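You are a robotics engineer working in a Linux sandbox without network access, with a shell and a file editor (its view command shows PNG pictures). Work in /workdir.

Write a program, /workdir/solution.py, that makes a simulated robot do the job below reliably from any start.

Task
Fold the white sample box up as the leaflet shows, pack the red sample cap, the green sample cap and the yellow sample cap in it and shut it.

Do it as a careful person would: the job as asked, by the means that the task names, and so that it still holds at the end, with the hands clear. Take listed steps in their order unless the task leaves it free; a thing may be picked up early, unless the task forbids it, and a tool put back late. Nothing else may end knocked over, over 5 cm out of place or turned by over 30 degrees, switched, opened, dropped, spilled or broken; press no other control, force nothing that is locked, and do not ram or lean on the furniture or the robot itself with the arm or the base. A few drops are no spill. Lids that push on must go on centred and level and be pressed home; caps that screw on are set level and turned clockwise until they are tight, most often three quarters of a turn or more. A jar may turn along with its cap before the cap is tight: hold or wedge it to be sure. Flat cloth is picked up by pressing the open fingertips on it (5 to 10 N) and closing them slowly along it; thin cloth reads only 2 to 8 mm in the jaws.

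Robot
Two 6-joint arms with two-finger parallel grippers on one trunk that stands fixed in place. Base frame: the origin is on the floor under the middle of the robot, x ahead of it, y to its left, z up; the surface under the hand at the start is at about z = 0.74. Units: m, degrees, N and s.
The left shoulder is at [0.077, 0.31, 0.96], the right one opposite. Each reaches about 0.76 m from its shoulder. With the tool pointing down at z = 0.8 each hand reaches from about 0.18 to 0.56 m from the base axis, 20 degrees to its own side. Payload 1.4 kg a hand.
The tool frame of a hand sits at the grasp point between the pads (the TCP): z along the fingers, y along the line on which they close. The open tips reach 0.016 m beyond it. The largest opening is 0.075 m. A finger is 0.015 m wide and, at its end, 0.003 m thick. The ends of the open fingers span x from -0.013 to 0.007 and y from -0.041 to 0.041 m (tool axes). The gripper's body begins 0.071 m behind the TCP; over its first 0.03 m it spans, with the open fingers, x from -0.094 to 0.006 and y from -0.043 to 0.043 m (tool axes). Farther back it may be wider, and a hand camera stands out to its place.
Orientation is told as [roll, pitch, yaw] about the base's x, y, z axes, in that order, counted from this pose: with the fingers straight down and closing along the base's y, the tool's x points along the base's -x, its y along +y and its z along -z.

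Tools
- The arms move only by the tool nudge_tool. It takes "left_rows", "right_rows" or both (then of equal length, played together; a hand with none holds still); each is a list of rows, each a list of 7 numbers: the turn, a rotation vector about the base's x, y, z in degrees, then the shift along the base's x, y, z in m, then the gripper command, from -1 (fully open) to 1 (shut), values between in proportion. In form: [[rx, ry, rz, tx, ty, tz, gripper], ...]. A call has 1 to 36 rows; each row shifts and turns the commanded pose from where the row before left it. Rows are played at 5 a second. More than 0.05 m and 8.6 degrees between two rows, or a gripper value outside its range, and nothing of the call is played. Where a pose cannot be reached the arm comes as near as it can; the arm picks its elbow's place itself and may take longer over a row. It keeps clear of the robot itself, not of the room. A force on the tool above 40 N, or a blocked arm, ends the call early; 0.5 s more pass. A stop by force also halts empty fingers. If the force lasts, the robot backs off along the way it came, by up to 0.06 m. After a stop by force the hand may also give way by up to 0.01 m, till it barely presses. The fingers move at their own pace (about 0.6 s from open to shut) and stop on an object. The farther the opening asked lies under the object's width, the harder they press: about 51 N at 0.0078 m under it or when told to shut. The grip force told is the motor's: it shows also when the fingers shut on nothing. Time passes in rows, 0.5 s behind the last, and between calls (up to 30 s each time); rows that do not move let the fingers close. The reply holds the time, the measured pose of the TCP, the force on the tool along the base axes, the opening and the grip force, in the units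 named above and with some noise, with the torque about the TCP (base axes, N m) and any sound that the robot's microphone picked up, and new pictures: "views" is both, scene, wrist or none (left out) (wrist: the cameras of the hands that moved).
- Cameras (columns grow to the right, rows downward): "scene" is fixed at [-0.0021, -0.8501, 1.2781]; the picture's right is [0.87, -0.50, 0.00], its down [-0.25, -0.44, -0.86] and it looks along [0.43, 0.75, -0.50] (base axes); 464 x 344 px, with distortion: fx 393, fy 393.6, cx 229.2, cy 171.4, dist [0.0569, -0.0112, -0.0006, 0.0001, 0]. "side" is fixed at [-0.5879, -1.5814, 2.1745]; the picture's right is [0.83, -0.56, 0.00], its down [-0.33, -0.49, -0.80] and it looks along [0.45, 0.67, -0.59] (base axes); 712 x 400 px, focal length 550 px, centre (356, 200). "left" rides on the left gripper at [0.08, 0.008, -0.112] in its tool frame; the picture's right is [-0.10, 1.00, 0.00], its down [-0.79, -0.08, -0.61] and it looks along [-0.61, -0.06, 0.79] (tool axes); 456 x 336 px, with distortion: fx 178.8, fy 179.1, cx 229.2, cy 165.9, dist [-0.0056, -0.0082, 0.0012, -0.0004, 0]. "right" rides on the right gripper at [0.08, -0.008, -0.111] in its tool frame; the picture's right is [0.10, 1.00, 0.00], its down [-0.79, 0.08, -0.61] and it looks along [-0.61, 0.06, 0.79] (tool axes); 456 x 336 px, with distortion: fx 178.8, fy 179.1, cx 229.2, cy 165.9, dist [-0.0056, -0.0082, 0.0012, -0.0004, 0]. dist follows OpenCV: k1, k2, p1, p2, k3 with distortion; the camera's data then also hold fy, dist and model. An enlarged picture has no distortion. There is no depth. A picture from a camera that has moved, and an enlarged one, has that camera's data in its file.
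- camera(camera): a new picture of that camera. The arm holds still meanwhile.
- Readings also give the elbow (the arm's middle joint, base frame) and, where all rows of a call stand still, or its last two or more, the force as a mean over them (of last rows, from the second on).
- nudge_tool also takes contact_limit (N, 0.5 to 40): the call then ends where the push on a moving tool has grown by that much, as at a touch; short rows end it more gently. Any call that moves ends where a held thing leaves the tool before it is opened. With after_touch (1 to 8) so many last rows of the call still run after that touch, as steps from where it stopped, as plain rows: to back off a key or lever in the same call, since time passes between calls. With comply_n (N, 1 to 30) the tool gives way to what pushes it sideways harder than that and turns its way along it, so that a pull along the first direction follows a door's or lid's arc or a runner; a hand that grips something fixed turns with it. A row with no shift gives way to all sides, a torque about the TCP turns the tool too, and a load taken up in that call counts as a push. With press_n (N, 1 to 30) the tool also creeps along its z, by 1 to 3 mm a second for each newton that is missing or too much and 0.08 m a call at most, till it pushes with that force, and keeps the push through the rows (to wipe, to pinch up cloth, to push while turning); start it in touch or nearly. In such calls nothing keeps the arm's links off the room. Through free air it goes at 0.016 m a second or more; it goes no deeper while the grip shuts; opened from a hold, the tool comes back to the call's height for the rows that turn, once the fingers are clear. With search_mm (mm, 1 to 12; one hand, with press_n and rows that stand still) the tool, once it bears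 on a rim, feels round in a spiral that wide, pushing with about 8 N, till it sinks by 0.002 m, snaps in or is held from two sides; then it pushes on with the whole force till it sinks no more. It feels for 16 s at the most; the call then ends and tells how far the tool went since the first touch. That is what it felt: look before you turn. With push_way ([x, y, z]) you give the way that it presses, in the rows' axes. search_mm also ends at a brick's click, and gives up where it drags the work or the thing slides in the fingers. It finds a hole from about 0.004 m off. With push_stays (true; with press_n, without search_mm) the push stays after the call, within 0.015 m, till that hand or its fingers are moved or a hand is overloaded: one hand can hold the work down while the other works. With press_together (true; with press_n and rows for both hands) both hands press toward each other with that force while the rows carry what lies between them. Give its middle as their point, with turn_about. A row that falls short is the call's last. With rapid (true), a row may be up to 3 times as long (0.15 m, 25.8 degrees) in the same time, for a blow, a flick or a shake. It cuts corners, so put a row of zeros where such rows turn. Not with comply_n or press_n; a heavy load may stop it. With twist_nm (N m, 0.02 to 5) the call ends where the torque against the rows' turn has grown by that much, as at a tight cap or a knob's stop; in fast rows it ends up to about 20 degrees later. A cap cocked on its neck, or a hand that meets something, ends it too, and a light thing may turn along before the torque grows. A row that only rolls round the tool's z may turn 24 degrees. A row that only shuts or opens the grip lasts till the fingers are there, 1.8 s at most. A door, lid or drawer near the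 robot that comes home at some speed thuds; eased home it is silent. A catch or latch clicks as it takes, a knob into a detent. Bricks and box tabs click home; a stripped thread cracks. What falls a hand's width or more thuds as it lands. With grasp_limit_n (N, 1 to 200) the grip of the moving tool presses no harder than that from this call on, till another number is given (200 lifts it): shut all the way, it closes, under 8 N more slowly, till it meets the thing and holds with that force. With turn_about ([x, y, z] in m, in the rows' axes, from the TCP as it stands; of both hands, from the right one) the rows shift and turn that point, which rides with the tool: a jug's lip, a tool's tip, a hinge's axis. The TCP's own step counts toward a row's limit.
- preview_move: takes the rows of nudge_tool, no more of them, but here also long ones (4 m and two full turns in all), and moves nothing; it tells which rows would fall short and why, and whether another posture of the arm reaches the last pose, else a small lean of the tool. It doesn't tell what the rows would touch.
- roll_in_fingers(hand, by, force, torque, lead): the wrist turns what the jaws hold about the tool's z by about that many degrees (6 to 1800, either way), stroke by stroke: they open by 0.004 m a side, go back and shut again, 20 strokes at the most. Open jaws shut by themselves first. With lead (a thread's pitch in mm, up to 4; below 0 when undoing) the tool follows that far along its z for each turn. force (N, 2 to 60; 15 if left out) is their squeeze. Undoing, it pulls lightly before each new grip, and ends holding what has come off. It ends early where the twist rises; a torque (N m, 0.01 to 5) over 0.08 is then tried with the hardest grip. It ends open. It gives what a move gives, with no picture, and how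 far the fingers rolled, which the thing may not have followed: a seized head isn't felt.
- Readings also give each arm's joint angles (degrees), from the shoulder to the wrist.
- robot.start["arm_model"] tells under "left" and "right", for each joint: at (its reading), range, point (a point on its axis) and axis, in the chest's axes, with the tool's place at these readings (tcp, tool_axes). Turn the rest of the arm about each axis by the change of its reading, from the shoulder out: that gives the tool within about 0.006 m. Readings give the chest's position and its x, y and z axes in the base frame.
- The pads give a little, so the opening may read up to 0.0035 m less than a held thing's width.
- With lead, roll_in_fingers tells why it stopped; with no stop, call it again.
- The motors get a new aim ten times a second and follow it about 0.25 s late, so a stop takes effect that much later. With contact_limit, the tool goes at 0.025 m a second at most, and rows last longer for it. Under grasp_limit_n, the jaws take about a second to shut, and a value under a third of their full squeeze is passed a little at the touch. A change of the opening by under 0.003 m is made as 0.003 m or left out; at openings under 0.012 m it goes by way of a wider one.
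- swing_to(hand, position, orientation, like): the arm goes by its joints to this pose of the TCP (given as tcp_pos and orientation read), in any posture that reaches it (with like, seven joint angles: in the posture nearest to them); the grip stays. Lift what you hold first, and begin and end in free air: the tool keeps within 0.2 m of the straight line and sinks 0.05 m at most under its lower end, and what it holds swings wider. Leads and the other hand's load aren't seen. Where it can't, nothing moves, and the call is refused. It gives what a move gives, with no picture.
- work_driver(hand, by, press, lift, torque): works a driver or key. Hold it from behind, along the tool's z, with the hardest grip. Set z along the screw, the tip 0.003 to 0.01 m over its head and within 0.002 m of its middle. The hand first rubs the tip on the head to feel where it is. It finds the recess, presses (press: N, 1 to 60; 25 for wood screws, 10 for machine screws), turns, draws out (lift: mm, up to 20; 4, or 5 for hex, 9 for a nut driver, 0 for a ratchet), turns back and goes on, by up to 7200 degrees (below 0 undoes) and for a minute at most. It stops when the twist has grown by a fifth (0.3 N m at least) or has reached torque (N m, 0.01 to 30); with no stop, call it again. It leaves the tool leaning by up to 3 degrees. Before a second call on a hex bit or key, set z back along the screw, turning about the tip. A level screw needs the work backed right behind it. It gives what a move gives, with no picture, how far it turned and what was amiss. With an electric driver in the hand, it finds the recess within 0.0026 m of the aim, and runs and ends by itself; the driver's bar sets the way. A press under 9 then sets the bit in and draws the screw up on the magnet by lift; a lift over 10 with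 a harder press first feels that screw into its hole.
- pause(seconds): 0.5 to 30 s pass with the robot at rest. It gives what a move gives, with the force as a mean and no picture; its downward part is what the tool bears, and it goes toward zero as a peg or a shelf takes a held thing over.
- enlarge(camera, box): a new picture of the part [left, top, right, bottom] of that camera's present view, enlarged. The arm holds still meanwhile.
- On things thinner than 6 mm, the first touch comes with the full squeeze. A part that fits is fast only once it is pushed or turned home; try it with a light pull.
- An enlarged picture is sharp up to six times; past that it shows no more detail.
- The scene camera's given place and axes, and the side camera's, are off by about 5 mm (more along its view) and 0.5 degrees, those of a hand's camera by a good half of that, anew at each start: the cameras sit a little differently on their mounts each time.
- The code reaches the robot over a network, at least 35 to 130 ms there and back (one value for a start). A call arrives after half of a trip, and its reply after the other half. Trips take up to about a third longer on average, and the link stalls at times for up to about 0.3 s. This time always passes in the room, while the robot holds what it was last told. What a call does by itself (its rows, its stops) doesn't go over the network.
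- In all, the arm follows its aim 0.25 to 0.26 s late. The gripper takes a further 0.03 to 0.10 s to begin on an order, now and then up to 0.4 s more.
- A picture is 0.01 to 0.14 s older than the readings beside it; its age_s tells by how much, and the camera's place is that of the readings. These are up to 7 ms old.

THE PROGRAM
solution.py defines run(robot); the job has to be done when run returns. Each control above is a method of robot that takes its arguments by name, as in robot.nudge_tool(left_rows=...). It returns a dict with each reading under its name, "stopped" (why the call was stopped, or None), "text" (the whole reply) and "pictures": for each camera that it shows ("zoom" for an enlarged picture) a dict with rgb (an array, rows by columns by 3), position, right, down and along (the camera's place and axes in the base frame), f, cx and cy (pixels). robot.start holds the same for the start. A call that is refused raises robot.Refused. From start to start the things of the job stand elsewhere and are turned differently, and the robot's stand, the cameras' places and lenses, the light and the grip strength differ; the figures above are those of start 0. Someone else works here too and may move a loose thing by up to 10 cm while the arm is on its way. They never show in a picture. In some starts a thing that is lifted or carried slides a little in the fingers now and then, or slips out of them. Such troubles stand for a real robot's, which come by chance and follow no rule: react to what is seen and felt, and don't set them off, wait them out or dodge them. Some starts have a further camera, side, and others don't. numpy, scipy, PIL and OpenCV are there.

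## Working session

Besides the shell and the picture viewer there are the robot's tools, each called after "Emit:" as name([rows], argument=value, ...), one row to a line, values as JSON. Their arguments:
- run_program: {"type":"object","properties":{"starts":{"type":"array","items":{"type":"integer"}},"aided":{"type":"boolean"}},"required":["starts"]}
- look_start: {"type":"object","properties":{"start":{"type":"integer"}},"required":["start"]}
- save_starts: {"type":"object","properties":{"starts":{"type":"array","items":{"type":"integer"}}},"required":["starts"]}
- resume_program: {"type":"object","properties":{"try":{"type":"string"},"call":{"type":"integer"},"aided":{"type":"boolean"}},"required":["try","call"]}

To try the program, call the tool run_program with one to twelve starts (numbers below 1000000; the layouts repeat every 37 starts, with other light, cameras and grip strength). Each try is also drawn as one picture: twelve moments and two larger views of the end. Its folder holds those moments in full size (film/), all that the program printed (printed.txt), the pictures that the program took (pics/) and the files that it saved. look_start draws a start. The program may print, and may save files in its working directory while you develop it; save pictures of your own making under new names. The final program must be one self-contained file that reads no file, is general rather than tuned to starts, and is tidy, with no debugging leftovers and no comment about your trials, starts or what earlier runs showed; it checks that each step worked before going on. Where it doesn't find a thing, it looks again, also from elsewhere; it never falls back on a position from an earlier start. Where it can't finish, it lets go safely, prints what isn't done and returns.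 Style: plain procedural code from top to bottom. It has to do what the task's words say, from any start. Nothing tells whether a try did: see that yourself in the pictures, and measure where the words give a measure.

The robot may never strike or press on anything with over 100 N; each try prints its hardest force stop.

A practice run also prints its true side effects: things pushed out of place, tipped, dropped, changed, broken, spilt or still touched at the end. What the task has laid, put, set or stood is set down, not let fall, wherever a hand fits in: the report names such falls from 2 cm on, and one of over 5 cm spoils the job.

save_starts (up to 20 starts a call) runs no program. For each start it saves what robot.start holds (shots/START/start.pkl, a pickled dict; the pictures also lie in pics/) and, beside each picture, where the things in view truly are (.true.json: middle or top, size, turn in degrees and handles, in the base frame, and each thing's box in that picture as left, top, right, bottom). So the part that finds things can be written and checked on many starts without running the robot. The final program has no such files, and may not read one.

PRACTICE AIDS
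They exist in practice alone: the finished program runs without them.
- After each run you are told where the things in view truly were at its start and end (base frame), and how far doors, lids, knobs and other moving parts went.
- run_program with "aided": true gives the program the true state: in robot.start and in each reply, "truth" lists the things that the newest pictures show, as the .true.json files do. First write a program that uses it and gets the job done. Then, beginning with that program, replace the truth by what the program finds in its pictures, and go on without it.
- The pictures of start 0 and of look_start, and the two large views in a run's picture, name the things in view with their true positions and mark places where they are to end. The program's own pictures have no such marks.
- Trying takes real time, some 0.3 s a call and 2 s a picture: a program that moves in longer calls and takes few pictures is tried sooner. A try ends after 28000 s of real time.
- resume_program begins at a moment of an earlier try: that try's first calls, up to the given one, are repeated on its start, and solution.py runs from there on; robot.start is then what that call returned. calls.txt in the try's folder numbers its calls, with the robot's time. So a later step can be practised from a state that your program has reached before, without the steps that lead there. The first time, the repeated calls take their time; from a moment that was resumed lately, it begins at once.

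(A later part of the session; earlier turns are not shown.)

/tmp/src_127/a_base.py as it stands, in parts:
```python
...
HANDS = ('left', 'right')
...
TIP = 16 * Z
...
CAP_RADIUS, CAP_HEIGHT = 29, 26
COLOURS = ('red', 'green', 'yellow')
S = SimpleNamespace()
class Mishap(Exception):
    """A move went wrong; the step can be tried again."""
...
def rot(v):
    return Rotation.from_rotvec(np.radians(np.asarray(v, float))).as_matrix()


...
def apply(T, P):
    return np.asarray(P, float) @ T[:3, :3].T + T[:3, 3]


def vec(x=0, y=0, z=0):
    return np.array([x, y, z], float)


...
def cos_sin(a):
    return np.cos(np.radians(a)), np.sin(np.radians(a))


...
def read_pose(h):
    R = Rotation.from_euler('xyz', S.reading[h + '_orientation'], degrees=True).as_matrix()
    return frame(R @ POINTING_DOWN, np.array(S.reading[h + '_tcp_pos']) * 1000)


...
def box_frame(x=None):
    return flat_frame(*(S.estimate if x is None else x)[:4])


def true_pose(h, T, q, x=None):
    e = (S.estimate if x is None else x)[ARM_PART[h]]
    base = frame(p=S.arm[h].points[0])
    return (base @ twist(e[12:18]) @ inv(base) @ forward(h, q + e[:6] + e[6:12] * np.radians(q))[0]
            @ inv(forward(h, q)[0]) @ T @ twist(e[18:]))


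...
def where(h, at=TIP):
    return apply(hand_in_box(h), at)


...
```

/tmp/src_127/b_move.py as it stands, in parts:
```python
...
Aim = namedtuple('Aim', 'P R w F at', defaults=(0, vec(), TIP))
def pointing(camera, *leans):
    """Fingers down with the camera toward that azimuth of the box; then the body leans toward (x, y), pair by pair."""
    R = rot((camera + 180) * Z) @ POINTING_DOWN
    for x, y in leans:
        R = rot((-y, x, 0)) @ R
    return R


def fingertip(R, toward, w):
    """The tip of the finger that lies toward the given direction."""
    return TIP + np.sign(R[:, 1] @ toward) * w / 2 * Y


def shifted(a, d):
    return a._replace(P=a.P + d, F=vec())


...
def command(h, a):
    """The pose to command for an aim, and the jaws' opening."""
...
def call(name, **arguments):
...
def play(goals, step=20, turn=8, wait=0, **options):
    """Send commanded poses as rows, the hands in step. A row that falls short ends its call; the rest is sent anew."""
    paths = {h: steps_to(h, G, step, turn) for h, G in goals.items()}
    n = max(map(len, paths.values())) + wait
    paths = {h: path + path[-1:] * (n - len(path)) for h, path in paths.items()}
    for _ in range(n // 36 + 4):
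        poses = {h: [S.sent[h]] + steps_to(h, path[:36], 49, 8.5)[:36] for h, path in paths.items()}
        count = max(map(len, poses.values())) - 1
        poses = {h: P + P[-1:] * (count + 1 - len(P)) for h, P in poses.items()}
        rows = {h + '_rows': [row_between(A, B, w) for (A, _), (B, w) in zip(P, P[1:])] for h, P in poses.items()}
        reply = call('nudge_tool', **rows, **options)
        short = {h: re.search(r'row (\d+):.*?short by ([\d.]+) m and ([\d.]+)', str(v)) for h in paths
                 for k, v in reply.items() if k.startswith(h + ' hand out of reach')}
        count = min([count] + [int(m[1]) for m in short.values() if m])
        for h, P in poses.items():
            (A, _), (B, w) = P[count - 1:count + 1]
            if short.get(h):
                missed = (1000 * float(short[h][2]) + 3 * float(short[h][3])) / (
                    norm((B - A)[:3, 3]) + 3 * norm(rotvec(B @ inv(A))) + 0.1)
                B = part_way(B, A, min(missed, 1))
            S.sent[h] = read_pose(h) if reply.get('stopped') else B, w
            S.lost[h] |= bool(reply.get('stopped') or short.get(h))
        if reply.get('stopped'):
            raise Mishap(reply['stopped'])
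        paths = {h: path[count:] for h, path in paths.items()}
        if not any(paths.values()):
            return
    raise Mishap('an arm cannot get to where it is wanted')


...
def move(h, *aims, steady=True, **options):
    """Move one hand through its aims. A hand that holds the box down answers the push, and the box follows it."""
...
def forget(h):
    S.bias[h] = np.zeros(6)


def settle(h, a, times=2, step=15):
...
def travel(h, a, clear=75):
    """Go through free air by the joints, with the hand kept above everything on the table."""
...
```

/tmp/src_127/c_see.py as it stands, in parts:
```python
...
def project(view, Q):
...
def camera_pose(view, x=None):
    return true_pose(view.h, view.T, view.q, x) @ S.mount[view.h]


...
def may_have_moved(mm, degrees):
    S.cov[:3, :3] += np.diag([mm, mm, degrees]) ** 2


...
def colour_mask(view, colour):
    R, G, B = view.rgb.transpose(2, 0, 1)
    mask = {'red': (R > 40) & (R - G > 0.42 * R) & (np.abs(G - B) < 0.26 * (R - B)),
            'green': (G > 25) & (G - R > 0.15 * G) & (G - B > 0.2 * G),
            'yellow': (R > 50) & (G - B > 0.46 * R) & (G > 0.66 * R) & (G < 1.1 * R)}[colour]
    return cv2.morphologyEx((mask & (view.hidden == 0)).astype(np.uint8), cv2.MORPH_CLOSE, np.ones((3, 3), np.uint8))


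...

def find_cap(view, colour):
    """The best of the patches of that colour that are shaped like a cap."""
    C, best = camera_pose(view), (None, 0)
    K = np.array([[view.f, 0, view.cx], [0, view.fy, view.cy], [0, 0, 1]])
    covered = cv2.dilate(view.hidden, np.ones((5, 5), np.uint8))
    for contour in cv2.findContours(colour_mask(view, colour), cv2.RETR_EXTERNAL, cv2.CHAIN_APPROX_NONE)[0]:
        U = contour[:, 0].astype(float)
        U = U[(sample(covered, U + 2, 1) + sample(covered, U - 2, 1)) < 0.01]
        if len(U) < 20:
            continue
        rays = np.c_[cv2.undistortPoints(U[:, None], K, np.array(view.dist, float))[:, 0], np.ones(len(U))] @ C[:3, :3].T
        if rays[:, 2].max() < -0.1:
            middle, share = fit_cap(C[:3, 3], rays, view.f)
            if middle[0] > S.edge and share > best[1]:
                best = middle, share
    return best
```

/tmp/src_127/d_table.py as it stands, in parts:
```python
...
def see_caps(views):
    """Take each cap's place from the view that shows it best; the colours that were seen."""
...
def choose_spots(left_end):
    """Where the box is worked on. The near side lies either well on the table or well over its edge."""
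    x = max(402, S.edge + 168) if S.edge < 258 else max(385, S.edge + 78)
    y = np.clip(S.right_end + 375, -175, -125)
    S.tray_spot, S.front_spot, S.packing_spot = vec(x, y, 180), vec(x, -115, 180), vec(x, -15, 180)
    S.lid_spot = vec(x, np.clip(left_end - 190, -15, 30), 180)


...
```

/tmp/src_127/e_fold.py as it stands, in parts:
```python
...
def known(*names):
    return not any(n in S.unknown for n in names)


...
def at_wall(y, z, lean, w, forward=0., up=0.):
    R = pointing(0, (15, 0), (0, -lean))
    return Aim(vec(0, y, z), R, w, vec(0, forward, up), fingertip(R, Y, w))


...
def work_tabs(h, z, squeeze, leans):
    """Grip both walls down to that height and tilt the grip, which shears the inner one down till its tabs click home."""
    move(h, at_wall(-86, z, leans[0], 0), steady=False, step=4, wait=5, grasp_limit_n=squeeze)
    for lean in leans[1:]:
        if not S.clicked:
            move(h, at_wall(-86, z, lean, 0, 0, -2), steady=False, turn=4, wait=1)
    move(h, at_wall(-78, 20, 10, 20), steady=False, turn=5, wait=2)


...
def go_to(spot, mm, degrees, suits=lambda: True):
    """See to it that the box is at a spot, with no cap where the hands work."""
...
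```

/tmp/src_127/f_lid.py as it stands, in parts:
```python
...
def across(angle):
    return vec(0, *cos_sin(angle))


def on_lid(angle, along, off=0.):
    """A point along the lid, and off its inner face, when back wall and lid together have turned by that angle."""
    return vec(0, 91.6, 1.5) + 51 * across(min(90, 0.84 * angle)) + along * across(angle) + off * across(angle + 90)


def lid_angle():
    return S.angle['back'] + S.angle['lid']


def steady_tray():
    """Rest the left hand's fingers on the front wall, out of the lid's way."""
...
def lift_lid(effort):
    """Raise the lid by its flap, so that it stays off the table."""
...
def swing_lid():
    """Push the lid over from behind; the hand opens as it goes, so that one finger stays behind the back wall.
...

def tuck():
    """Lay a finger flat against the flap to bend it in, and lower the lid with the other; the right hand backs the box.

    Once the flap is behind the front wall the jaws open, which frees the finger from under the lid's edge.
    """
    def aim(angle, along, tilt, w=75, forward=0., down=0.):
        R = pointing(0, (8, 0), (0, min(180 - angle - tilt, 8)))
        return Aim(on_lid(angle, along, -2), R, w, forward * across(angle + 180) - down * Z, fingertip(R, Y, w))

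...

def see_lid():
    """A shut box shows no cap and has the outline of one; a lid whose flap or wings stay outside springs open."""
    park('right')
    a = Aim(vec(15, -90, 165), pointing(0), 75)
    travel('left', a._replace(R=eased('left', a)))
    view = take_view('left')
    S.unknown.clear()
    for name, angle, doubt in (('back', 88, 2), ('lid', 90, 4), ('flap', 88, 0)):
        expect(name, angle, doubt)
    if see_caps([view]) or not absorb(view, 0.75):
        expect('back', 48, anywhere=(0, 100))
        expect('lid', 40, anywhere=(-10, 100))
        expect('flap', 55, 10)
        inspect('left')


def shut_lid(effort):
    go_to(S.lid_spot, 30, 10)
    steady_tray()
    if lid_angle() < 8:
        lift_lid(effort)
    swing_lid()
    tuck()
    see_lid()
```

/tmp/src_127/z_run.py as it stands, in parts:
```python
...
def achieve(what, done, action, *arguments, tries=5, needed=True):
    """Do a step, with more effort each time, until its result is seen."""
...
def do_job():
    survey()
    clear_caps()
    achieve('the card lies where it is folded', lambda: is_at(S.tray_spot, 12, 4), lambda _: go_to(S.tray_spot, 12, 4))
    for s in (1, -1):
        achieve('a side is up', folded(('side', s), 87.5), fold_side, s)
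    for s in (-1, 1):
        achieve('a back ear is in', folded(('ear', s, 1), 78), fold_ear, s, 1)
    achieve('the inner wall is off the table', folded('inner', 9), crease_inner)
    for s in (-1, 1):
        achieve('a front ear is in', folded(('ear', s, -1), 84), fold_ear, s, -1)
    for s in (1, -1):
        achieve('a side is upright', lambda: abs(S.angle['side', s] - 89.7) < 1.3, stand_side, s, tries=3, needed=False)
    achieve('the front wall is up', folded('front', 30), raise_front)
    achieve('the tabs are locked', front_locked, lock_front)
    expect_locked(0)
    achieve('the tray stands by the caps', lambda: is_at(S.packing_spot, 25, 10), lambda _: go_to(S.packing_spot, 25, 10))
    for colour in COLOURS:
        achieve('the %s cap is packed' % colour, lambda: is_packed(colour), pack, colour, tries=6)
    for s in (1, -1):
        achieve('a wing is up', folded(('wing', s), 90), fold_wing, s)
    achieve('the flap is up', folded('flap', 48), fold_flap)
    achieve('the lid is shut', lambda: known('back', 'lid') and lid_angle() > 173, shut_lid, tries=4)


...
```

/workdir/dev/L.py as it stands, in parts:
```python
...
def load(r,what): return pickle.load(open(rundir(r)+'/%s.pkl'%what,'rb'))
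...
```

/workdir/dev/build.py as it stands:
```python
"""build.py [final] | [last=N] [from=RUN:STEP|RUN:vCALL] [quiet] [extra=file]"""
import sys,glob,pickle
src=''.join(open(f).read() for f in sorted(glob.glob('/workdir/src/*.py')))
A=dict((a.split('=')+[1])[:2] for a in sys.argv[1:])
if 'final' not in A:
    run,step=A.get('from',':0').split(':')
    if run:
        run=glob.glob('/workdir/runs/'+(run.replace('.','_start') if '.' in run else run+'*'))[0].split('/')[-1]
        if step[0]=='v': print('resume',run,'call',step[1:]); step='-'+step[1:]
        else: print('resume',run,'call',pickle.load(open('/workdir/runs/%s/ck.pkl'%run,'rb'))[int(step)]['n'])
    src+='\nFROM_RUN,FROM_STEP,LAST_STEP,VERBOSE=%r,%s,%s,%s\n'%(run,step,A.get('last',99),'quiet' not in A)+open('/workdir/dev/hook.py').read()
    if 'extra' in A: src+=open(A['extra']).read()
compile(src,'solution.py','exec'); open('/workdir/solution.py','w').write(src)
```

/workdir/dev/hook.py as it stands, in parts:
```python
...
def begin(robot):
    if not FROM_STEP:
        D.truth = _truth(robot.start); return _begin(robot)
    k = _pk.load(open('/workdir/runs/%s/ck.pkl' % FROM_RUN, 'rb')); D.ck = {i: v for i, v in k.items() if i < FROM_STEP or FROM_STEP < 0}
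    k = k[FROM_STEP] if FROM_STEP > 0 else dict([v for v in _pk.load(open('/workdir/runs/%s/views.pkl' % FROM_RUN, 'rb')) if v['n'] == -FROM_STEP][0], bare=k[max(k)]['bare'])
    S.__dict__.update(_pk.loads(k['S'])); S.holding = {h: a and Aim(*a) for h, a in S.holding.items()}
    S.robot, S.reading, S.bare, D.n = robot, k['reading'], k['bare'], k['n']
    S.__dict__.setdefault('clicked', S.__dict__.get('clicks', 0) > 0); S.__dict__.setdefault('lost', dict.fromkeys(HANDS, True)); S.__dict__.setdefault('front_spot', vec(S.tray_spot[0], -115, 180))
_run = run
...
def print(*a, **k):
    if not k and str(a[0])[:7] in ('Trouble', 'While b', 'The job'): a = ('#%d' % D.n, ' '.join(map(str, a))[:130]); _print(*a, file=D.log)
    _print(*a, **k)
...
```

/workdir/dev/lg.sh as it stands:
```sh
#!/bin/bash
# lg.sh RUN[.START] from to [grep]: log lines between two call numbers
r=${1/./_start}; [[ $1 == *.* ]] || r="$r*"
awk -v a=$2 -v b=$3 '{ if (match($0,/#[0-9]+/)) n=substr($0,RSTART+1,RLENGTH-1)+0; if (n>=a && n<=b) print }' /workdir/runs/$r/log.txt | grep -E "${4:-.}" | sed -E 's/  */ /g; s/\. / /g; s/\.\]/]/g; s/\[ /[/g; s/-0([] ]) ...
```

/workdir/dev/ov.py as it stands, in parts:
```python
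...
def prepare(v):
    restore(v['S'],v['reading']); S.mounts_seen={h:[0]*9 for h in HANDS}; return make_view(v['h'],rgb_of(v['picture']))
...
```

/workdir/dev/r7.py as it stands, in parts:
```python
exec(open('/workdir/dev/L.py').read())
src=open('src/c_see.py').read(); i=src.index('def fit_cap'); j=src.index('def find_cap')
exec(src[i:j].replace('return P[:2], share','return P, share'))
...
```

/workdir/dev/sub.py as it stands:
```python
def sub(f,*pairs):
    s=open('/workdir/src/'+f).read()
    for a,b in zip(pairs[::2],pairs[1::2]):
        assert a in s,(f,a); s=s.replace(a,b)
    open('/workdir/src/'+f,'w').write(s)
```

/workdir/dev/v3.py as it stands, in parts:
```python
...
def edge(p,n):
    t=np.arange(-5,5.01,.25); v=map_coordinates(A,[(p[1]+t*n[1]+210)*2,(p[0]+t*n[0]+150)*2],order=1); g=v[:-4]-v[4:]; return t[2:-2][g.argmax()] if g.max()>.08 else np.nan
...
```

```bash
cd /workdir; W=200 dev/lg.sh 128.34 503 514 | grep -v -E "^ lag|CAPS" | sed -E 's/ rs=.*iw=[0-9]+//' | cut -c1-170; W=200 dev/lg.sh 128.23 400 425 | grep -v -E "^ lag|CAPS" | cut -c1-190;  W=200 dev/lg.sh 128.34 76 92 | grep -v -E "CAPS" | cut -c1-170; W=200 dev/lg.sh 128.23 574 584 | grep -v -E "CAPS" | cut -c1-170; cat dev/q1.py; python3 dev/q1.py 128_start23 409 410
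```

```text
 #503 lock_front/roll_front/trace l [1 -69 48] w50 F[0 -1 3] r [2 32 0] w0 F[0 2 18]
 #504 lock_front/roll_front/trace l [0 -68 42] w46 F[1 -3 4] r [2 32 0] w0 F[1 2 18]
 #505 lock_front/roll_front l [-1 -70 32] w43 F[1 -1 2] r [2 32 0] w0 F[1 1 17]
 #506 lock_front/roll_front l [-4 -74 21] w39 F[-1 2 3] r [2 33 0] w0 F[0 -1 18]
 #507 lock_front/roll_front l [-3 -77 14] w39 F[-1 1 3] r [2 32 0] w0 F[0 1 18]
 #508 lock_front/work_tabs l [-1 -87 14] w9 F[-2 1 -2]
 #509 lock_front/work_tabs l [-1 -88 16] w10 F[0 -4 0]
 #510 lock_front/work_tabs l [-2 -88 14] w13 F[0 5 0]
#511 HEARD lock_front/work_tabs click, click
 #511 lock_front/work_tabs l [-1 -87 24] w10 F[1 -5 4]
#512 STOP lock_front/work_tabs stopped in row 2 (right hand): the force on the tool passed its limit at 40 N (the reading
 #512 lock_front/work_tabs l [0 -87 18] w20 F[0 0 -1]
#512 Trouble before the tabs are locked: stopped in row 2 (right hand): the force on the tool passed its limit at 40 N (the readings ar
 #513 recover/back_off l [0 -87 18] w20 F[-1 1 0]
 #514 recover/back_off l [0 -86 95] w20 F[0 0 0]
 #400 lock_front/roll_front/trace l [0 -68 43] w46 F[1 -2 4] r [1 33 0] w0 F[0 2 16]
 #401 lock_front/roll_front l [-1 -70 32] w43 F[1 -1 3] r [1 34 0] w0 F[1 1 17]
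 #402 lock_front/roll_front l [-3 -73 21] w41 F[-1 2 3] r [0 35 0] w0 F[0 -1 17]
 #403 lock_front/roll_front l [-2 -75 10] w41 F[-2 3 1] r [0 34 0] w0 F[0 0 18]
 #404 lock_front/work_tabs l [1 -89 9] w9 F[-3 2 -2]
 #405 lock_front/work_tabs l [1 -88 13] w10 F[1 -4 0]
 #406 lock_front/work_tabs l [0 -90 8] w12 F[-4 6 0]
 #407 lock_front/work_tabs l [2 -87 22] w10 F[3 -5 2]
 #408 lock_front/work_tabs l [1 -90 8] w12 F[-2 6 1]
#409 HEARD lock_front/work_tabs click, click
 #409 lock_front/work_tabs l [2 -87 22] w10 F[1 -6 3]
#410 STOP lock_front/work_tabs stopped in row 2 (right hand): the force on the tool passed its limit at 40 N (the reading
 #410 lock_front/work_tabs l [3 -88 19] w20 F[0 -1 0]
#410 Trouble before the tabs are locked: stopped in row 2 (right hand): the force on the tool passed its limit at 40 N (the readings ar
 #411 recover/back_off l [3 -88 19] w20 F[1 -1 0]
 #412 recover/back_off l [2 -87 94] w20 F[0 -1 -1]
 #413 recover/back_off r [-20 12 39] w0 F[-1 0 0]
 #414 recover/back_off r [-20 11 135] w0 F[0 0 0]
 #415 recover/overlook/travel l [155 -458 205] w75 F[1 0 -1]
 #416 SWING overlook/travel/take_stock l [0 -1 0]
 #419 recover/overlook/travel r [122 40 241] w74 F[0 0 0]
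#419 Trouble before the tabs are locked: the right hand is held up
 #420 recover/back_off l [155 -458 205] w75 F[0 0 0]
 #421 recover/back_off l [155 -458 205] w75 F[1 1 0]
 #422 recover/back_off r [122 40 241] w74 F[1 0 0]
 #423 recover/back_off r [122 40 241] w74 F[0 0 0]
 #424 recover/overlook/travel l [155 -459 205] w75 F[0 1 0]
#76 SEE r drag/look/glance ok 53/1.00 box 335,-199,154 (326,-157,154)
 #77 drag/hold/travel r [-120 120 73] w0 F[0 -1 0]
#79 SEE r drag/hold/look/glance ok 127/1.00 box 328,-159,154 (326,-157,154)
 #80 go_to/drag/hold r [-121 120 12] w0 F[1 1 0]
 #81 go_to/drag/hold r [-121 120 3] w0 F[1 0 2]
 #82 go_to/drag/hold r [-121 120 3] w0 F[-1 0 9]
 #83 drag/hold/travel l [41 -180 71] w0 F[0 0 0]
#85 SEE l drag/hold/look/glance ok 176/0.94 box 328,-159,154 (326,-157,154)
 #86 go_to/drag/hold l [38 -180 13] w0 F[0 0 0] r [-121 121 3] w0 F[0 1 9]
 #87 go_to/drag/hold l [40 -180 3] w0 F[-1 1 3] r [-121 121 3] w0 F[0 0 9]
 #88 go_to/drag/hold l [41 -179 2] w0 F[0 0 9]
#89 STOP go_to/drag stopped in row 14 (right hand): the force on the tool passed its limit at 40 N (the readin
 #89 go_to/drag l [34 -191 4] w0 F[0 1 0] r [-63 134 3] w0 F[1 1 0]
#89 Trouble before the card lies where it is folded: stopped in row 14 (right hand): the force on the tool passed its limit at 40 N (t
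 #90 recover/back_off l [34 -190 4] w0 F[1 0 -1]
 #91 recover/back_off l [36 -190 85] w0 F[-1 0 0]
 #92 recover/back_off r [-67 134 2] w0 F[1 1 1]
#575 SEE r crease/pinch/look/glance ok 154/0.96 box 411,32,180 (414,29,180) rs=90 ls=90 rfe=90 rbe=94 lfe=90 lbe=86 fw=90 wt=82 iw=97 rlw=92 llw=8
 #576 crease/pinch/settle r [-96 278 18] w75 F[0 1 1]
 lag r [1.6 -2.1 -6.7] aim [-56 276 13]
 #577 crease/pinch/settle r [-94 275 11] w75 F[0 0 0]
 lag r [-0.3 1.1 0.3] aim [-56 276 13]
 #578 fold_wing/crease/pinch r [-92 275 4] w74 F[2 0 3]
 #579 fold_wing/crease/pinch r [-92 275 1] w74 F[4 1 23]
 #580 fold_wing/crease/pinch r [-98 276 0] w58 F[-1 0 20]
 #581 fold_wing/crease/pinch r [-99 277 -1] w57 F[1 -1 22]
#582 STOP fold_wing/crease/pinch stopped in row 7 (right hand): the arm was blocked (hand on something outside); the comman
 #582 fold_wing/crease/pinch r [-104 275 17] w32 F[0 0 0]
#582 Trouble before a wing is up: stopped in row 7 (right hand): the arm was blocked (hand on something outside); the commanded pose is
 #583 recover/back_off l [135 -354 203] w75 F[0 0 0]
 #584 recover/back_off l [135 -354 203] w75 F[1 -1 -1]
import pickle,sys,numpy as np
np.set_printoptions(suppress=True,linewidth=200,precision=1)
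R=pickle.load(open('/workdir/runs/%s/rows.pkl'%sys.argv[1],'rb'))
for n,name,st,kw,r,est,ang,sent in R:
    if str(n) in sys.argv[2:]:
        print(n,name,st,r.get('stopped'))
        for h in ('left','right'):
            if h+'_rows' in kw:
                A=np.array(kw[h+'_rows']); print(h,len(A),'sum',A[:,:3].sum(0),A[:,3:6].sum(0)*1000, 'tcp',np.array(r[h+'_tcp_pos'])*1000,r[h+'_orientation'],'q',r[h+'_joint angles'])
                if len(sys.argv)<5: print(np.c_[A[:,:3],np.cumsum(A[:,3:6],0)*1000])
409 nudge_tool lock_front/work_tabs None
left 7 sum [22.  -0.6  0.1] [ 0.1 -8.  -1.7] tcp [409.4 -57.8 781. ] [8.4, -13.3, -2.0] q [47.2, 68.6, 0.0, 42.4, 65.6, 105.3, 45.7]
[[ 3.7 -0.1  0.   0.  -1.3 -0.3]
 [ 3.7 -0.1  0.   0.  -2.7 -0.6]
 [ 3.7 -0.1  0.   0.1 -4.  -0.9]
 [ 3.7 -0.1  0.   0.1 -5.4 -1.2]
 [ 3.7 -0.1  0.   0.1 -6.7 -1.4]
 [ 3.7 -0.1  0.   0.1 -8.  -1.7]
 [ 0.   0.  -0.   0.1 -8.  -1.7]]
410 nudge_tool lock_front/work_tabs stopped in row 2 (right hand): the force on the tool passed its limit at 40 N (the readings are from after the stop); the commanded pose is now the measured one
left 7 sum [-23.3  -0.4  -0.3] [ 4.9  6.3 13. ] tcp [408.9 -56.8 777.7] [8.4, -13.0, -1.8] q [47.1, 68.7, 0.0, 42.8, 65.3, 105.1, 45.8]
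[[-4.7 -0.1 -0.1  1.   1.3  2.6]
 [-4.7 -0.1 -0.1  1.9  2.5  5.2]
 [-4.7 -0.1 -0.1  2.9  3.8  7.8]
 [-4.7 -0.1 -0.1  3.9  5.  10.4]
 [-4.7 -0.1 -0.1  4.9  6.3 13. ]
 [ 0.  -0.  -0.   4.9  6.3 13. ]
 [ 0.  -0.  -0.   4.9  6.3 13. ]]
```

```bash
cd /workdir; W=200 dev/lg.sh 128.34 57 76 | grep -v -E "CAPS" | cut -c1-170;  W=200 dev/lg.sh 128.34 93 130 | grep -v -E "CAPS|recover" | cut -c1-170; python3 dev/q1.py 128_start34 89
```

```text
#57 SEE l put_aside/move_cap/set_down/glance ok 118/0.96 box 335,-142,148 (333,-141,148)
1@15 the caps are out of the way x2: box 335,-142,148 (333,-141,148)
==== step 2 call 57 the card lies where it is folded
 #58 drag/hold/travel r [-121 121 75] w0 F[-1 0 -1]
#60 SEE r drag/hold/look/glance ok 138/1.00 box 335,-142,148 (333,-141,148)
 #61 go_to/drag/hold r [-122 120 12] w0 F[0 0 0]
 #62 go_to/drag/hold r [-120 121 2] w0 F[0 0 1]
 #63 go_to/drag/hold r [-120 121 2] w0 F[-1 0 5]
 #64 drag/hold/travel l [20 -180 75] w0 F[0 0 0]
#66 SEE l drag/hold/look/glance ok 171/0.96 box 335,-143,148 (333,-141,148)
 #67 go_to/drag/hold l [18 -181 13] w0 F[-1 0 -1] r [-120 120 2] w0 F[-2 -1 6]
 #68 go_to/drag/hold l [20 -181 3] w0 F[-1 0 3] r [-120 120 2] w0 F[0 0 5]
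 #69 go_to/drag/hold l [21 -181 2] w0 F[2 -1 7]
 #70 go_to/drag l [16 -184 2] w0 F[-3 -1 7] r [-84 126 -1] w0 F[5 1 8]
 lag l [4.5 3.5 1.1] aim [20 -180 3]
 lag r [-36.2 -5.9 3.6] aim [-120 120 3]
 #71 go_to/drag l [19 -181 2] w0 F[-3 -2 7] r [-109 122 -1] w0 F[6 2 8]
 #72 go_to/drag l [18 -182 2] w0 F[0 1 7] r [-108 123 0] w0 F[-1 1 6]
 #73 go_to/drag l [18 -181 4] w0 F[-2 1 -1] r [-114 122 0] w0 F[-1 0 0]
 #74 go_to/drag l [20 -183 88] w0 F[1 1 -1] r [-119 122 89] w0 F[2 0 0]
#76 SEE r drag/look/glance ok 53/1.00 box 335,-199,154 (326,-157,154)
 #95 SWING overlook/travel/take_stock l [0 -1 0]
 #99 SWING overlook/travel/take_stock r [0 0 -1]
 #108 drag/hold/travel r [-100 181 76] w0 F[1 0 0]
#110 SEE r drag/hold/look/glance ok 132/1.00 box 350,-166,163 (351,-164,163)
 #111 go_to/drag/hold r [-101 180 13] w0 F[0 -1 -1]
 #112 go_to/drag/hold r [-100 180 3] w0 F[1 0 2]
 #113 go_to/drag/hold r [-100 181 3] w0 F[0 0 8]
 #114 drag/hold/travel l [-20 -180 75] w0 F[1 0 0]
#116 SEE l drag/hold/look/glance ok 161/0.95 box 351,-166,163 (351,-164,163)
 #117 go_to/drag/hold l [-21 -179 14] w0 F[-2 1 -1] r [-100 180 3] w0 F[0 0 8]
 #118 go_to/drag/hold l [-19 -180 4] w0 F[-1 1 3] r [-100 180 3] w0 F[0 -1 6]
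 #119 go_to/drag/hold l [-18 -180 3] w0 F[2 0 6]
 #120 go_to/drag l [-20 -181 3] w0 F[-1 2 7] r [-67 184 2] w0 F[5 1 7]
 lag l [-0.1 1.3 0.1] aim [-20 -180 3]
 lag r [-32.6 -3.6 0.9] aim [-100 180 3]
 #121 go_to/drag l [-20 -181 3] w0 F[-1 4 9] r [-88 180 1] w0 F[7 1 9]
 #122 go_to/drag l [-20 -179 3] w0 F[1 -1 8] r [-86 182 2] w0 F[3 0 8]
 #123 go_to/drag l [-20 -180 4] w0 F[0 0 1] r [-95 182 4] w0 F[2 0 1]
 #124 go_to/drag l [-18 -181 88] w0 F[1 0 0] r [-99 181 89] w0 F[1 0 -2]
#126 SEE r drag/look/glance ok 98/1.00 box 365,-179,167 (364,-164,167)
 #127 drag/hold/travel r [-100 180 72] w0 F[0 0 0]
#129 SEE r drag/hold/look/glance ok 123/1.00 box 365,-168,167 (364,-164,167)
 #130 go_to/drag/hold r [-101 181 13] w0 F[3 0 1]
89 nudge_tool go_to/drag stopped in row 14 (right hand): the force on the tool passed its limit at 40 N (the readings are from after the stop); the commanded pose is now the measured one
left 18 sum [-3.   1.3 -0.3] [-17.5 -30.6   0.4] tcp [367.3  20.2 761.4] [0.1, -0.9, -45.5] q [42.6, 53.2, 0.0, 77.8, 48.0, 90.1, -2.8]
[[ -3.    1.5  -0.3  -8.2 -15.2   0.4]
 [ -0.   -0.    0.   -8.6 -14.6   0.5]
 [ -0.   -0.    0.   -9.1 -14.1   0.6]
 [ -0.   -0.    0.   -9.6 -13.9   0.6]
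 [ -0.   -0.    0.  -10.1 -14.    0.7]
 [ -0.   -0.    0.  -10.7 -14.2   0.7]
 [  0.   -0.    0.  -11.4 -14.8   0.7]
 [  0.   -0.   -0.  -12.  -15.5   0.8]
 [  0.   -0.   -0.  -12.7 -16.6   0.8]
 [  0.   -0.   -0.  -13.4 -17.8   0.8]
 [  0.   -0.   -0.  -14.1 -19.3   0.7]
 [  0.   -0.   -0.  -14.8 -21.1   0.7]
 [  0.   -0.   -0.  -15.5 -23.1   0.7]
 [  0.   -0.   -0.  -16.2 -25.3   0.6]
 [  0.   -0.   -0.  -16.9 -27.8   0.5]
 [  0.   -0.   -0.  -17.5 -30.6   0.4]
 [ -0.   -0.    0.  -17.5 -30.6   0.4]
 [  0.   -0.    0.  -17.5 -30.6   0.4]]
right 18 sum [ 0.4 -4.3  0.2] [160.1  27.4 -12.2] tcp [ 463.2 -308.6  756.3] [-1.5, 0.5, -5.2] q [-1.1, 52.6, 0.0, 80.5, 47.4, 91.5, 4.1]
[[  0.2  -3.    0.1  14.3   0.8   1.6]
 [  0.2  -3.    0.1  28.5   1.7   3.3]
 [  0.    0.1  -0.   37.9   3.    2.4]
 [  0.    0.1  -0.   47.3   4.3   1.5]
 [  0.    0.1  -0.   56.5   5.7   0.6]
 [  0.    0.1  -0.   65.7   7.2  -0.4]
 [  0.    0.1  -0.   74.8   8.8  -1.3]
 [  0.    0.1  -0.   83.7  10.4  -2.3]
 [ -0.    0.1  -0.   92.6  12.1  -3.3]
 [ -0.    0.1  -0.  101.4  13.8  -4.4]
 [ -0.    0.1  -0.  110.1  15.6  -5.4]
 [ -0.    0.1  -0.  118.7  17.5  -6.5]
 [ -0.    0.1  -0.  127.2  19.4  -7.6]
 [ -0.    0.1  -0.  135.6  21.3  -8.7]
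 [ -0.    0.1  -0.  143.8  23.3  -9.9]
 [ -0.    0.1  -0.  152.   25.3 -11. ]
 [ -0.    0.1  -0.  160.1  27.4 -12.2]
 [  0.   -0.   -0.  160.1  27.4 -12.2]]
```

```bash
cd /workdir; cat > dev/e.py <<'E'
exec(open('/workdir/dev/sub.py').read())
sub('d_table.py','''    S.lid_spot = vec(x, np.clip(left_end - 190, -15, 30), 180)
''','''    S.lid_spot, S.shutting_spot = vec(x, np.clip(left_end - 190, -15, 30), 180), vec(x, np.clip(left_end - 230, -65, 30), 180)
''')
sub('b_move.py','''            S.sent[h] = read_pose(h) if reply.get('stopped') else B, w
            S.lost[h] |= bool(reply.get('stopped') or short.get(h))
        if reply.get('stopped'):
            raise Mishap(reply['stopped'])
''','''            S.sent[h] = B, w
            S.lost[h] |= bool(short.get(h))
        if reply.get('stopped'):
            for h in HANDS:
                if h in paths or h in reply['stopped']:
                    S.sent[h], S.lost[h] = (read_pose(h), S.sent[h][1]), True
            raise Mishap(reply['stopped'])
''')
sub('e_fold.py','''    move(h, at_wall(-78, 20, 10, 20), steady=False, turn=5, wait=2)
''','''    move(h, at_wall(-86, z, 4, 0, 0, -2), steady=False, turn=3, wait=1)
    move(h, at_wall(-78, 20, 10, 20), steady=False, turn=5, wait=2)
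''')
s=open('/workdir/src/f_lid.py').read()
a,b=s.index('def tuck():'),s.index('def see_lid():')
s=s[:a]+'''def leave_tray():
    """Take the left hand off the front wall; the box may then slide with the right hand, which keeps the lid down."""
    forget('left')
    before = where('right')
    way = ((-66, 63), (-66, 70), (-140, 80))
    move('left', *[Aim(vec(0, y, z), pointing(90, (0, -43))) ._replace(at=TIP + 6 * X) for y, z in way], wait=3)
    S.estimate[:2] += box_frame()[:2, :2] @ (where('right') - before)[:2]


def behind_box(force=0.):
    return Aim(vec(0, 95.5, 44), pointing(0, (0, 40)), F=-force * Y)


def tuck(start):
    """Lay a finger flat against the flap to bend it in, and lower the lid with the other; the right hand backs the box.

    Once the flap is behind the front wall the jaws open, which frees the finger from under the lid's edge.
    """
    def aim(angle, along, tilt, w=75, forward=0., down=0.):
        R = pointing(0, (8, 0), (0, min(180 - angle - tilt, 8)))
        return Aim(on_lid(angle, along, -2), R, w, forward * across(angle + 180) - down * Z, fingertip(R, Y, w))

    bend = ((157, 128, 20, 75, 0.5, 1, 1.5), (157, 118, 22, 66, 3, 1, 3.5), (157, 106, 23, 63, 6, 1.5, 6),
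            (163, 106, 23, 63, 6, 1.5, 6), (170, 106, 22, 63, 6, 2, 6), (170, 110, 20, 63, 1.5, 2, 2.5))
    lower = ((170.5, 114, 14.5, 75, 0, 2, 1.5), (172, 118, 7, 75, 0, 2, 1), (175, 120, -1, 75, 0, 2, 0.5),
             (179, 120, -8, 75, 0, 3, 0))
    travel('left', shifted(aim(128, 140, 20), vec(0, -170, 40)))
    move('left', shifted(aim(128, 140, 20), 35 * Z))
    settle('left', aim(128, 140, 20))
    move('left', aim(138, 138, 20), aim(148, 135, 20, down=0.5), aim(157, 132, 20, down=1), step=10, wait=1)
    forget('right')
    move('right', shifted(behind_box(), vec(0, 18, 46)), shifted(behind_box(), 15 * Y))
    settle('right', shifted(behind_box(), 9 * Y), times=1)
    for angle, *step, back in bend + lower if start < 169.5 else lower[1:]:
        a = aim(max(angle, min(start, 167)), *step)
        play({'left': [command('left', a)], 'right': [command('right', behind_box(back))]}, step=10, wait=1)
        S.bias['left'][2] -= 0.6 * np.clip(where('left', a.at)[2] - a.P[2] - 1, 0, 4)
    move('right', shifted(behind_box(), vec(0, 35, 8)), shifted(behind_box(), vec(0, 70, 20)))
    call('pause', seconds=4)
    move('left', aim(177, 120, -8), aim(173, 120, -8), step=4, wait=1)
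    move('left', aim(160, 130, 12), shifted(aim(160, 130, 12), vec(0, -110, 50)))
    may_have_moved(10, 2)


'''.replace("pointing(90, (0, -43))) ._replace(at=TIP + 6 * X)","pointing(90, (0, -43)), at=TIP + 6 * X)")+s[b:]
s=s[:s.index('def shut_lid(effort):')]+'''def shut_lid(effort):
    """A lid that stays nearly shut, as with its flap on top of the front wall, only has to be tucked in again."""
    start = lid_angle() if known('back', 'lid') else 0
    if start > 158:
        travel('right', shifted(behind_box(), vec(0, 30, 60)))
    else:
        go_to(S.shutting_spot, 20, 10)
        steady_tray()
        if lid_angle() < 8:
            lift_lid(effort)
        swing_lid()
        leave_tray()
    tuck(start)
    see_lid()
'''
open('/workdir/src/f_lid.py','w').write(s)
sub('z_run.py','lid_angle() > 173','lid_angle() > 175.5')
s=open('/workdir/dev/hook.py').read()
s=s.replace("S.__dict__.setdefault('front_spot',","S.__dict__.setdefault('dropped', set()); S.__dict__.setdefault('shutting_spot', S.lid_spot - (40 if S.lid_spot[1] < 30 else 0) * Y); S.__dict__.setdefault('front_spot',")
open('/workdir/dev/hook.py','w').write(s)
E
python3 dev/e.py; python3 dev/build.py from=128.28:21
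```

```text
resume 128_start28 call 635
```

Emit:
resume_program(try="128_start28", call=635, aided=true)

```text
start 28: the program ran to its end; ended at 1159 s after 79 calls; force stops 0; side effects: none; picture: runs/130_start28/film.png
truly, at the start (base frame, m): white sample box middle [0.467, -0.303, 0.741], turned -174.0 degrees; red sample cap middle [0.346, 0.013, 0.753], turned -53.0 degrees; white sample box inside top [0.467, -0.304, 0.743], turned -174.0 degrees; green sample cap middle [0.433, 0.003, 0.753], turned 96.0 degrees; yellow sample cap middle [0.419, 0.108, 0.753], turned -60.0 degrees; white sample box right front ear middle [0.344, -0.197, 0.741], turned to -0.0 degrees (shut 90.0, open 0.0); white sample box right side middle [0.355, -0.314, 0.741], turned to 0.0 degrees (shut 90.0, open 0.0); white sample box front wall middle [0.455, -0.186, 0.741], turned to -0.0 degrees (shut 90.0, open 0.0); white sample box wall top middle [0.452, -0.157, 0.741], turned to -0.0 degrees (shut 90.0, open 0.0); white sample box inner wall middle [0.45, -0.129, 0.741], turned to 0.0 degrees (shut 90.0, open 0.0); purple paste jar middle [0.335, 0.195, 0.759], turned -90.0 degrees; white sample box right back ear middle [0.367, -0.43, 0.741], turned to 0.0 degrees (shut 90.0, open 0.0); white sample box back wall middle [0.478, -0.419, 0.741], turned to -0.0 degrees (shut 90.0, open 0.0); white sample box left front ear middle [0.567, -0.175, 0.741], turned to -0.0 degrees (shut 90.0, open 0.0); white sample box left side middle [0.578, -0.291, 0.741], turned to 0.0 degrees (shut 90.0, open 0.0); white sample box right lid wing middle [0.388, -0.544, 0.741], turned to 0.0 degrees (shut 90.0, open 0.0)
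truly, at the end (base frame, m): white sample box middle [0.395, -0.039, 0.741], turned -179.0 degrees; red sample cap middle [0.393, -0.087, 0.756], turned -104.0 degrees; white sample box inside top [0.395, -0.04, 0.743], turned -179.0 degrees; green sample cap middle [0.427, -0.018, 0.756], turned 137.0 degrees; yellow sample cap middle [0.359, -0.02, 0.756], turned 46.0 degrees; white sample box wall top middle [0.394, 0.05, 0.793], turned to 82.2 degrees (shut 90.0, open 0.0); white sample box inner wall middle [0.394, 0.046, 0.768], turned to 97.0 degrees (shut 90.0, open 0.0); white sample box front wall middle [0.394, 0.053, 0.767], turned to 89.5 degrees (shut 90.0, open 0.0); white sample box lid flap middle [0.394, 0.042, 0.765], turned to 85.5 degrees (shut 90.0, open 0.0); white sample box lid middle [0.396, -0.046, 0.789], turned to 94.3 degrees (shut 90.0, open 0.0); white sample box right lid wing middle [0.316, -0.044, 0.77], turned to 97.0 degrees (shut 90.0, open 0.0); white sample box right side middle [0.309, -0.04, 0.767], turned to 90.2 degrees (shut 90.0, open 0.0); white sample box left lid wing middle [0.474, -0.041, 0.77], turned to 100.4 degrees (shut 90.0, open 0.0); white sample box left side middle [0.482, -0.037, 0.767], turned to 90.1 degrees (shut 90.0, open 0.0); purple paste jar middle [0.335, 0.195, 0.759], turned -90.0 degrees; white sample box right back ear middle [0.339, -0.128, 0.767], turned to 89.7 degrees (shut 90.0, open 0.0)
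truly, parts that move: white sample box right front ear turns from 90 (shut) to 0 (open) degrees: -0 at the start, -0 to 89.6 on the way, 89.6 at the end; white sample box right side turns from 90 (shut) to 0 (open) degrees: 0 at the start, 0 to 90.2 on the way, 90.2 at the end; white sample box front wall turns from 90 (shut) to 0 (open) degrees: -0 at the start, -0 to 90.5 on the way, 89.5 at the end; white sample box wall top turns from 90 (shut) to 0 (open) degrees: -0 at the start, -0 to 82.2 on the way, 82.2 at the end; white sample box inner wall turns from 90 (shut) to 0 (open) degrees: 0 at the start, 0 to 98.6 on the way, 97 at the end; white sample box right back ear turns from 90 (shut) to 0 (open) degrees: 0 at the start, 0 to 92.9 on the way, 89.7 at the end; white sample box back wall turns from 90 (shut) to 0 (open) degrees: -0 at the start, -1.9 to 90.6 on the way, 87.7 at the end; white sample box left front ear turns from 90 (shut) to 0 (open) degrees: -0 at the start, -0 to -0 on the way, -0 at the end
21@635 the lid is shut x1: box 383,-45,180 (395,-39,181) rs=90 ls=90 rfe=90 rbe=93 lfe=90 lbe=86 fw=90 wt=82 iw=97 bw=87 l=94 lf=88(86) rlw=97 llw=101
The box is folded, packed and shut.
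calls 714 clock 1158.5
```

```bash
cd /workdir; cat > dev/x16.py <<'E'
def do_job():
    see_lid()
    achieve('the lid is shut', lambda: known('back', 'lid') and lid_angle() > 175.5, shut_lid, tries=4)
E
python3 dev/build.py from=128.5:v675 extra=dev/x16.py
```

```text
resume 128_start5 call 675
```

Emit:
resume_program(try="128_start5", call=675, aided=true)

```text
start 5: the program ran to its end; ended at 1092 s after 33 calls; force stops 0; side effects: none; picture: runs/131_start5/film.png
truly, at the start (base frame, m): white sample box middle [0.454, -0.226, 0.741], turned -167.0 degrees; red sample cap middle [0.333, 0.023, 0.753], turned 113.0 degrees; white sample box inside top [0.454, -0.227, 0.743], turned -167.0 degrees; green sample cap middle [0.535, 0.13, 0.753], turned -151.0 degrees; yellow sample cap middle [0.464, 0.035, 0.753], turned 105.0 degrees; purple paste jar middle [0.335, 0.245, 0.759], turned -90.0 degrees; white sample box right front ear middle [0.319, -0.136, 0.741], turned to -0.0 degrees (shut 90.0, open 0.0); white sample box inner wall middle [0.415, -0.055, 0.741], turned to 0.0 degrees (shut 90.0, open 0.0); white sample box right side middle [0.344, -0.25, 0.741], turned to 0.0 degrees (shut 90.0, open 0.0); white sample box wall top middle [0.422, -0.083, 0.741], turned to -0.0 degrees (shut 90.0, open 0.0); white sample box front wall middle [0.428, -0.111, 0.741], turned to -0.0 degrees (shut 90.0, open 0.0); white sample box left front ear middle [0.537, -0.086, 0.741], turned to -0.0 degrees (shut 90.0, open 0.0); white sample box right back ear middle [0.37, -0.364, 0.741], turned to 0.0 degrees (shut 90.0, open 0.0); white paste jar middle [0.335, 0.415, 0.759], turned -90.0 degrees; white sample box back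 wall middle [0.48, -0.34, 0.741], turned to -0.0 degrees (shut 90.0, open 0.0); teal box middle [0.52, 0.33, 0.767], turned -90.0 degrees
truly, at the end (base frame, m): white sample box middle [0.394, 0.052, 0.741], turned 178.0 degrees; red sample cap middle [0.389, 0.009, 0.756], turned 128.0 degrees; white sample box inside top [0.394, 0.05, 0.743], turned 178.0 degrees; green sample cap middle [0.429, 0.071, 0.756], turned -132.0 degrees; yellow sample cap middle [0.358, 0.072, 0.756], turned 127.0 degrees; white sample box wall top middle [0.397, 0.141, 0.793], turned to 82.9 degrees (shut 90.0, open 0.0); white sample box lid middle [0.394, 0.045, 0.792], turned to 92.8 degrees (shut 90.0, open 0.0); white sample box lid flap middle [0.397, 0.132, 0.77], turned to 86.9 degrees (shut 90.0, open 0.0); white sample box inner wall middle [0.397, 0.137, 0.768], turned to 96.3 degrees (shut 90.0, open 0.0); white sample box front wall middle [0.397, 0.144, 0.767], turned to 89.5 degrees (shut 90.0, open 0.0); white sample box right front ear middle [0.34, 0.142, 0.767], turned to 89.6 degrees (shut 90.0, open 0.0); white sample box left front ear middle [0.454, 0.138, 0.767], turned to 89.6 degrees (shut 90.0, open 0.0); white sample box right lid wing middle [0.313, 0.051, 0.772], turned to 92.5 degrees (shut 90.0, open 0.0); white sample box right side middle [0.308, 0.055, 0.767], turned to 90.2 degrees (shut 90.0, open 0.0); white sample box left lid wing middle [0.475, 0.045, 0.772], turned to 91.7 degrees (shut 90.0, open 0.0); white sample box left side middle [0.48, 0.049, 0.767], turned to 90.2 degrees (shut 90.0, open 0.0)
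truly, parts that move: white sample box right front ear turns from 90 (shut) to 0 (open) degrees: -0 at the start, -77.6 to 172 on the way, 89.6 at the end; white sample box inner wall turns from 90 (shut) to 0 (open) degrees: 0 at the start, -0.3 to 110.6 on the way, 96.3 at the end; white sample box right side turns from 90 (shut) to 0 (open) degrees: 0 at the start, 0 to 160.8 on the way, 90.2 at the end; white sample box wall top turns from 90 (shut) to 0 (open) degrees: -0 at the start, -0 to 97.4 on the way, 82.9 at the end; white sample box front wall turns from 90 (shut) to 0 (open) degrees: -0 at the start, -0.7 to 90.7 on the way, 89.5 at the end; white sample box left front ear turns from 90 (shut) to 0 (open) degrees: -0 at the start, -76.1 to 170.6 on the way, 89.6 at the end; white sample box right back ear turns from 90 (shut) to 0 (open) degrees: 0 at the start, -77.6 to 172 on the way, 89.5 at the end; white sample box back wall turns from 90 (shut) to 0 (open) degrees: -0 at the start, -2.3 to 90.6 on the way, 87.6 at the end
1@678 the lid is shut x1: box 393,51,178 (394,52,178) rs=90 ls=90 rfe=90 rbe=93 lfe=90 lbe=86 fw=90 wt=82 iw=97 bw=87 l=96(93) lf=88 rlw=93 llw=92
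The box is folded, packed and shut.
calls 708 clock 1092.2
```

```bash
cd /workdir; cat > dev/e.py <<'E'
exec(open('/workdir/dev/sub.py').read())
sub('c_see.py','''def find_cap(view, colour):
    """The best of the patches of that colour that are shaped like a cap."""
    C, best = camera_pose(view), (None, 0)
    K = np.array([[view.f, 0, view.cx], [0, view.fy, view.cy], [0, 0, 1]])
''','''def rays_through(view, U):
    K = np.array([[view.f, 0, view.cx], [0, view.fy, view.cy], [0, 0, 1]])
    flat = cv2.undistortPoints(U[:, None], K, np.array(view.dist, float))[:, 0]
    return np.c_[flat, np.ones(len(U))] @ camera_pose(view)[:3, :3].T


def find_cap(view, colour):
    """The best of the patches of that colour that are shaped like a cap."""
    C, best = camera_pose(view), (None, 0)
''')
sub('c_see.py','''        rays = np.c_[cv2.undistortPoints(U[:, None], K, np.array(view.dist, float))[:, 0], np.ones(len(U))] @ C[:3, :3].T
''','''        rays = rays_through(view, U)
''')
s=open('/workdir/src/c_see.py').read()
s+='''

def cap_on_rim(view, colour):
    """The middle and the axis of a cap that stands on its rim; None if one that lies flat fits the picture as well."""
    C, mask = camera_pose(view), colour_mask(view, colour)
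    rims = np.array([(CAP_RADIUS * c, CAP_RADIUS * s, z * CAP_HEIGHT / 2)
                     for c, s in zip(*cos_sin(np.arange(0, 360, 15))) for z in (1, -1)])

    def shape(P):
        hull = cv2.convexHull((project(view, apply(inv(C), P)) * 16).round().astype(np.int32))
        return (cv2.fillConvexPoly(0 * mask, hull, 1, shift=4) > 0) & (view.hidden == 0)

    def middle(image, z):
        ray = rays_through(view, np.argwhere(image).mean(0)[None, ::-1])[0]
        return ray * (z - C[2, 3]) / ray[2]

    start = vec(*S.caps[colour], S.estimate[3])
    patch, found = (mask > 0) & shape(start + 30 * Z + 2 * rims), []
    if patch.sum() < 100:
        return None
    patch = cv2.fillConvexPoly(0 * mask, cv2.convexHull(cv2.findNonZero(patch.astype(np.uint8))), 1) > view.hidden
    for R in [np.eye(3)] + [rot(yaw * Z) @ rot(90 * Y) for yaw in range(0, 180, 10)]:
        P = start - (rims @ R[2]).min() * Z
        for _ in range(3):
            seen = shape(P + rims @ R.T)
            P = P + middle(patch, P[2]) - middle(seen | patch * ~seen.any(), P[2])
        found.append(((seen & patch).sum() / (seen | patch).sum(), P, R[:, 2]))
    match, P, axis = max(found, key=lambda f: f[0])
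    S.dbg = found
    return (P, axis) if match > found[0][0] + 0.04 else None
'''
open('/workdir/src/c_see.py','w').write(s)
E
python3 dev/e.py; cat > dev/rim.py <<'E'
exec(open('/workdir/dev/ov.py').read().split('if __name__')[0])
import time
res=[]
for d in sorted(glob.glob('runs/128_*')+glob.glob('runs/126_*')+glob.glob('runs/114_*')):
    for v in pickle.load(open(d+'/views.pkl','rb')):
        T=v['truth']
        if not T or v['h']!='left' or not ('take_cap' in v['stack'] or 'set_down' in v['stack']): continue
        view=prepare(v); tip=apply(true_pose('left',view.T,view.q),TIP)
        for c in COLOURS:
            t=T.get(c+' sample cap')
            if t and norm(np.array(t['centre'][:2])*1000-tip[:2])<30 and c in see_caps([view]):
                S.dbg=None; t0=time.time(); r=cap_on_rim(view,c)
                if S.dbg:
                    f=S.dbg; best=max(f[1:],key=lambda f:f[0]); standing=t['centre'][2]>0.765
                    res.append((best[0]-f[0][0],f[0][0],best[0],standing,d[5:],v['n'],c,v['stack'].split('/')[-3],best[1].round(0),best[2].round(2),np.array(t['centre'])*1000,time.time()-t0))
res.sort(key=lambda r:-r[0]); print(len(res))
for r in res[:14]: print('%.3f %.2f %.2f'%r[:3],*r[3:-1],'%.2fs'%r[-1])
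print(np.percentile([r[0] for r in res],[5,50,95]))
E
python3 dev/rim.py
```

```text
313
0.165 0.68 0.84 True 128_start34 597 green take_cap [427. 110. 770.] [0. 1. 0.] [426. 110. 769.] 0.06s
0.139 0.67 0.81 True 128_start34 616 green set_down [435.   7. 770.] [0.64 0.77 0.  ] [436.  12. 772.] 0.06s
0.121 0.70 0.82 True 128_start34 601 green move_cap [427. 110. 770.] [0. 1. 0.] [426. 110. 769.] 0.06s
0.102 0.69 0.80 False 126_start34 672 red move_cap [255. 127. 771.] [-0.64  0.77  0.  ] [255. 110. 753.] 0.06s
0.101 0.61 0.72 False 114_start23 62 yellow set_down [521. 229. 774.] [-0.5   0.87  0.  ] [546. 207. 753.] 0.06s
0.080 0.71 0.79 False 126_start28 57 yellow move_cap [416. 106. 768.] [0. 1. 0.] [419. 108. 753.] 0.06s
0.080 0.62 0.70 False 114_start20 38 yellow take_cap [531.  36. 768.] [-0.98  0.17  0.  ] [554.  35. 753.] 0.06s
0.078 0.78 0.86 False 128_start2 42 yellow move_cap [377. 135. 771.] [-0.5   0.87  0.  ] [381. 129. 753.] 0.06s
0.073 0.74 0.82 False 126_start28 94 yellow move_cap [417. 100. 769.] [-0.34  0.94  0.  ] [421. 100. 753.] 0.06s
0.065 0.75 0.81 False 126_start28 108 yellow set_down [429.  89. 769.] [-0.34  0.94  0.  ] [434.  90. 753.] 0.06s
0.046 0.68 0.72 False 126_start28 90 yellow take_cap [421.  97. 769.] [-0.17  0.98  0.  ] [421. 100. 753.] 0.06s
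0.036 0.82 0.85 False 128_start23 54 yellow set_down [538. 195. 769.] [-0.17  0.98  0.  ] [555. 214. 753.] 0.06s
0.026 0.72 0.75 False 126_start28 131 yellow move_cap [429.  84. 769.] [-0.5   0.87  0.  ] [434.  90. 753.] 0.06s
0.016 0.69 0.71 False 128_start2 38 yellow take_cap [384. 131. 771.] [-0.64  0.77  0.  ] [381. 129. 753.] 0.06s
[-0.20851912 -0.11219587 -0.00249086]
```

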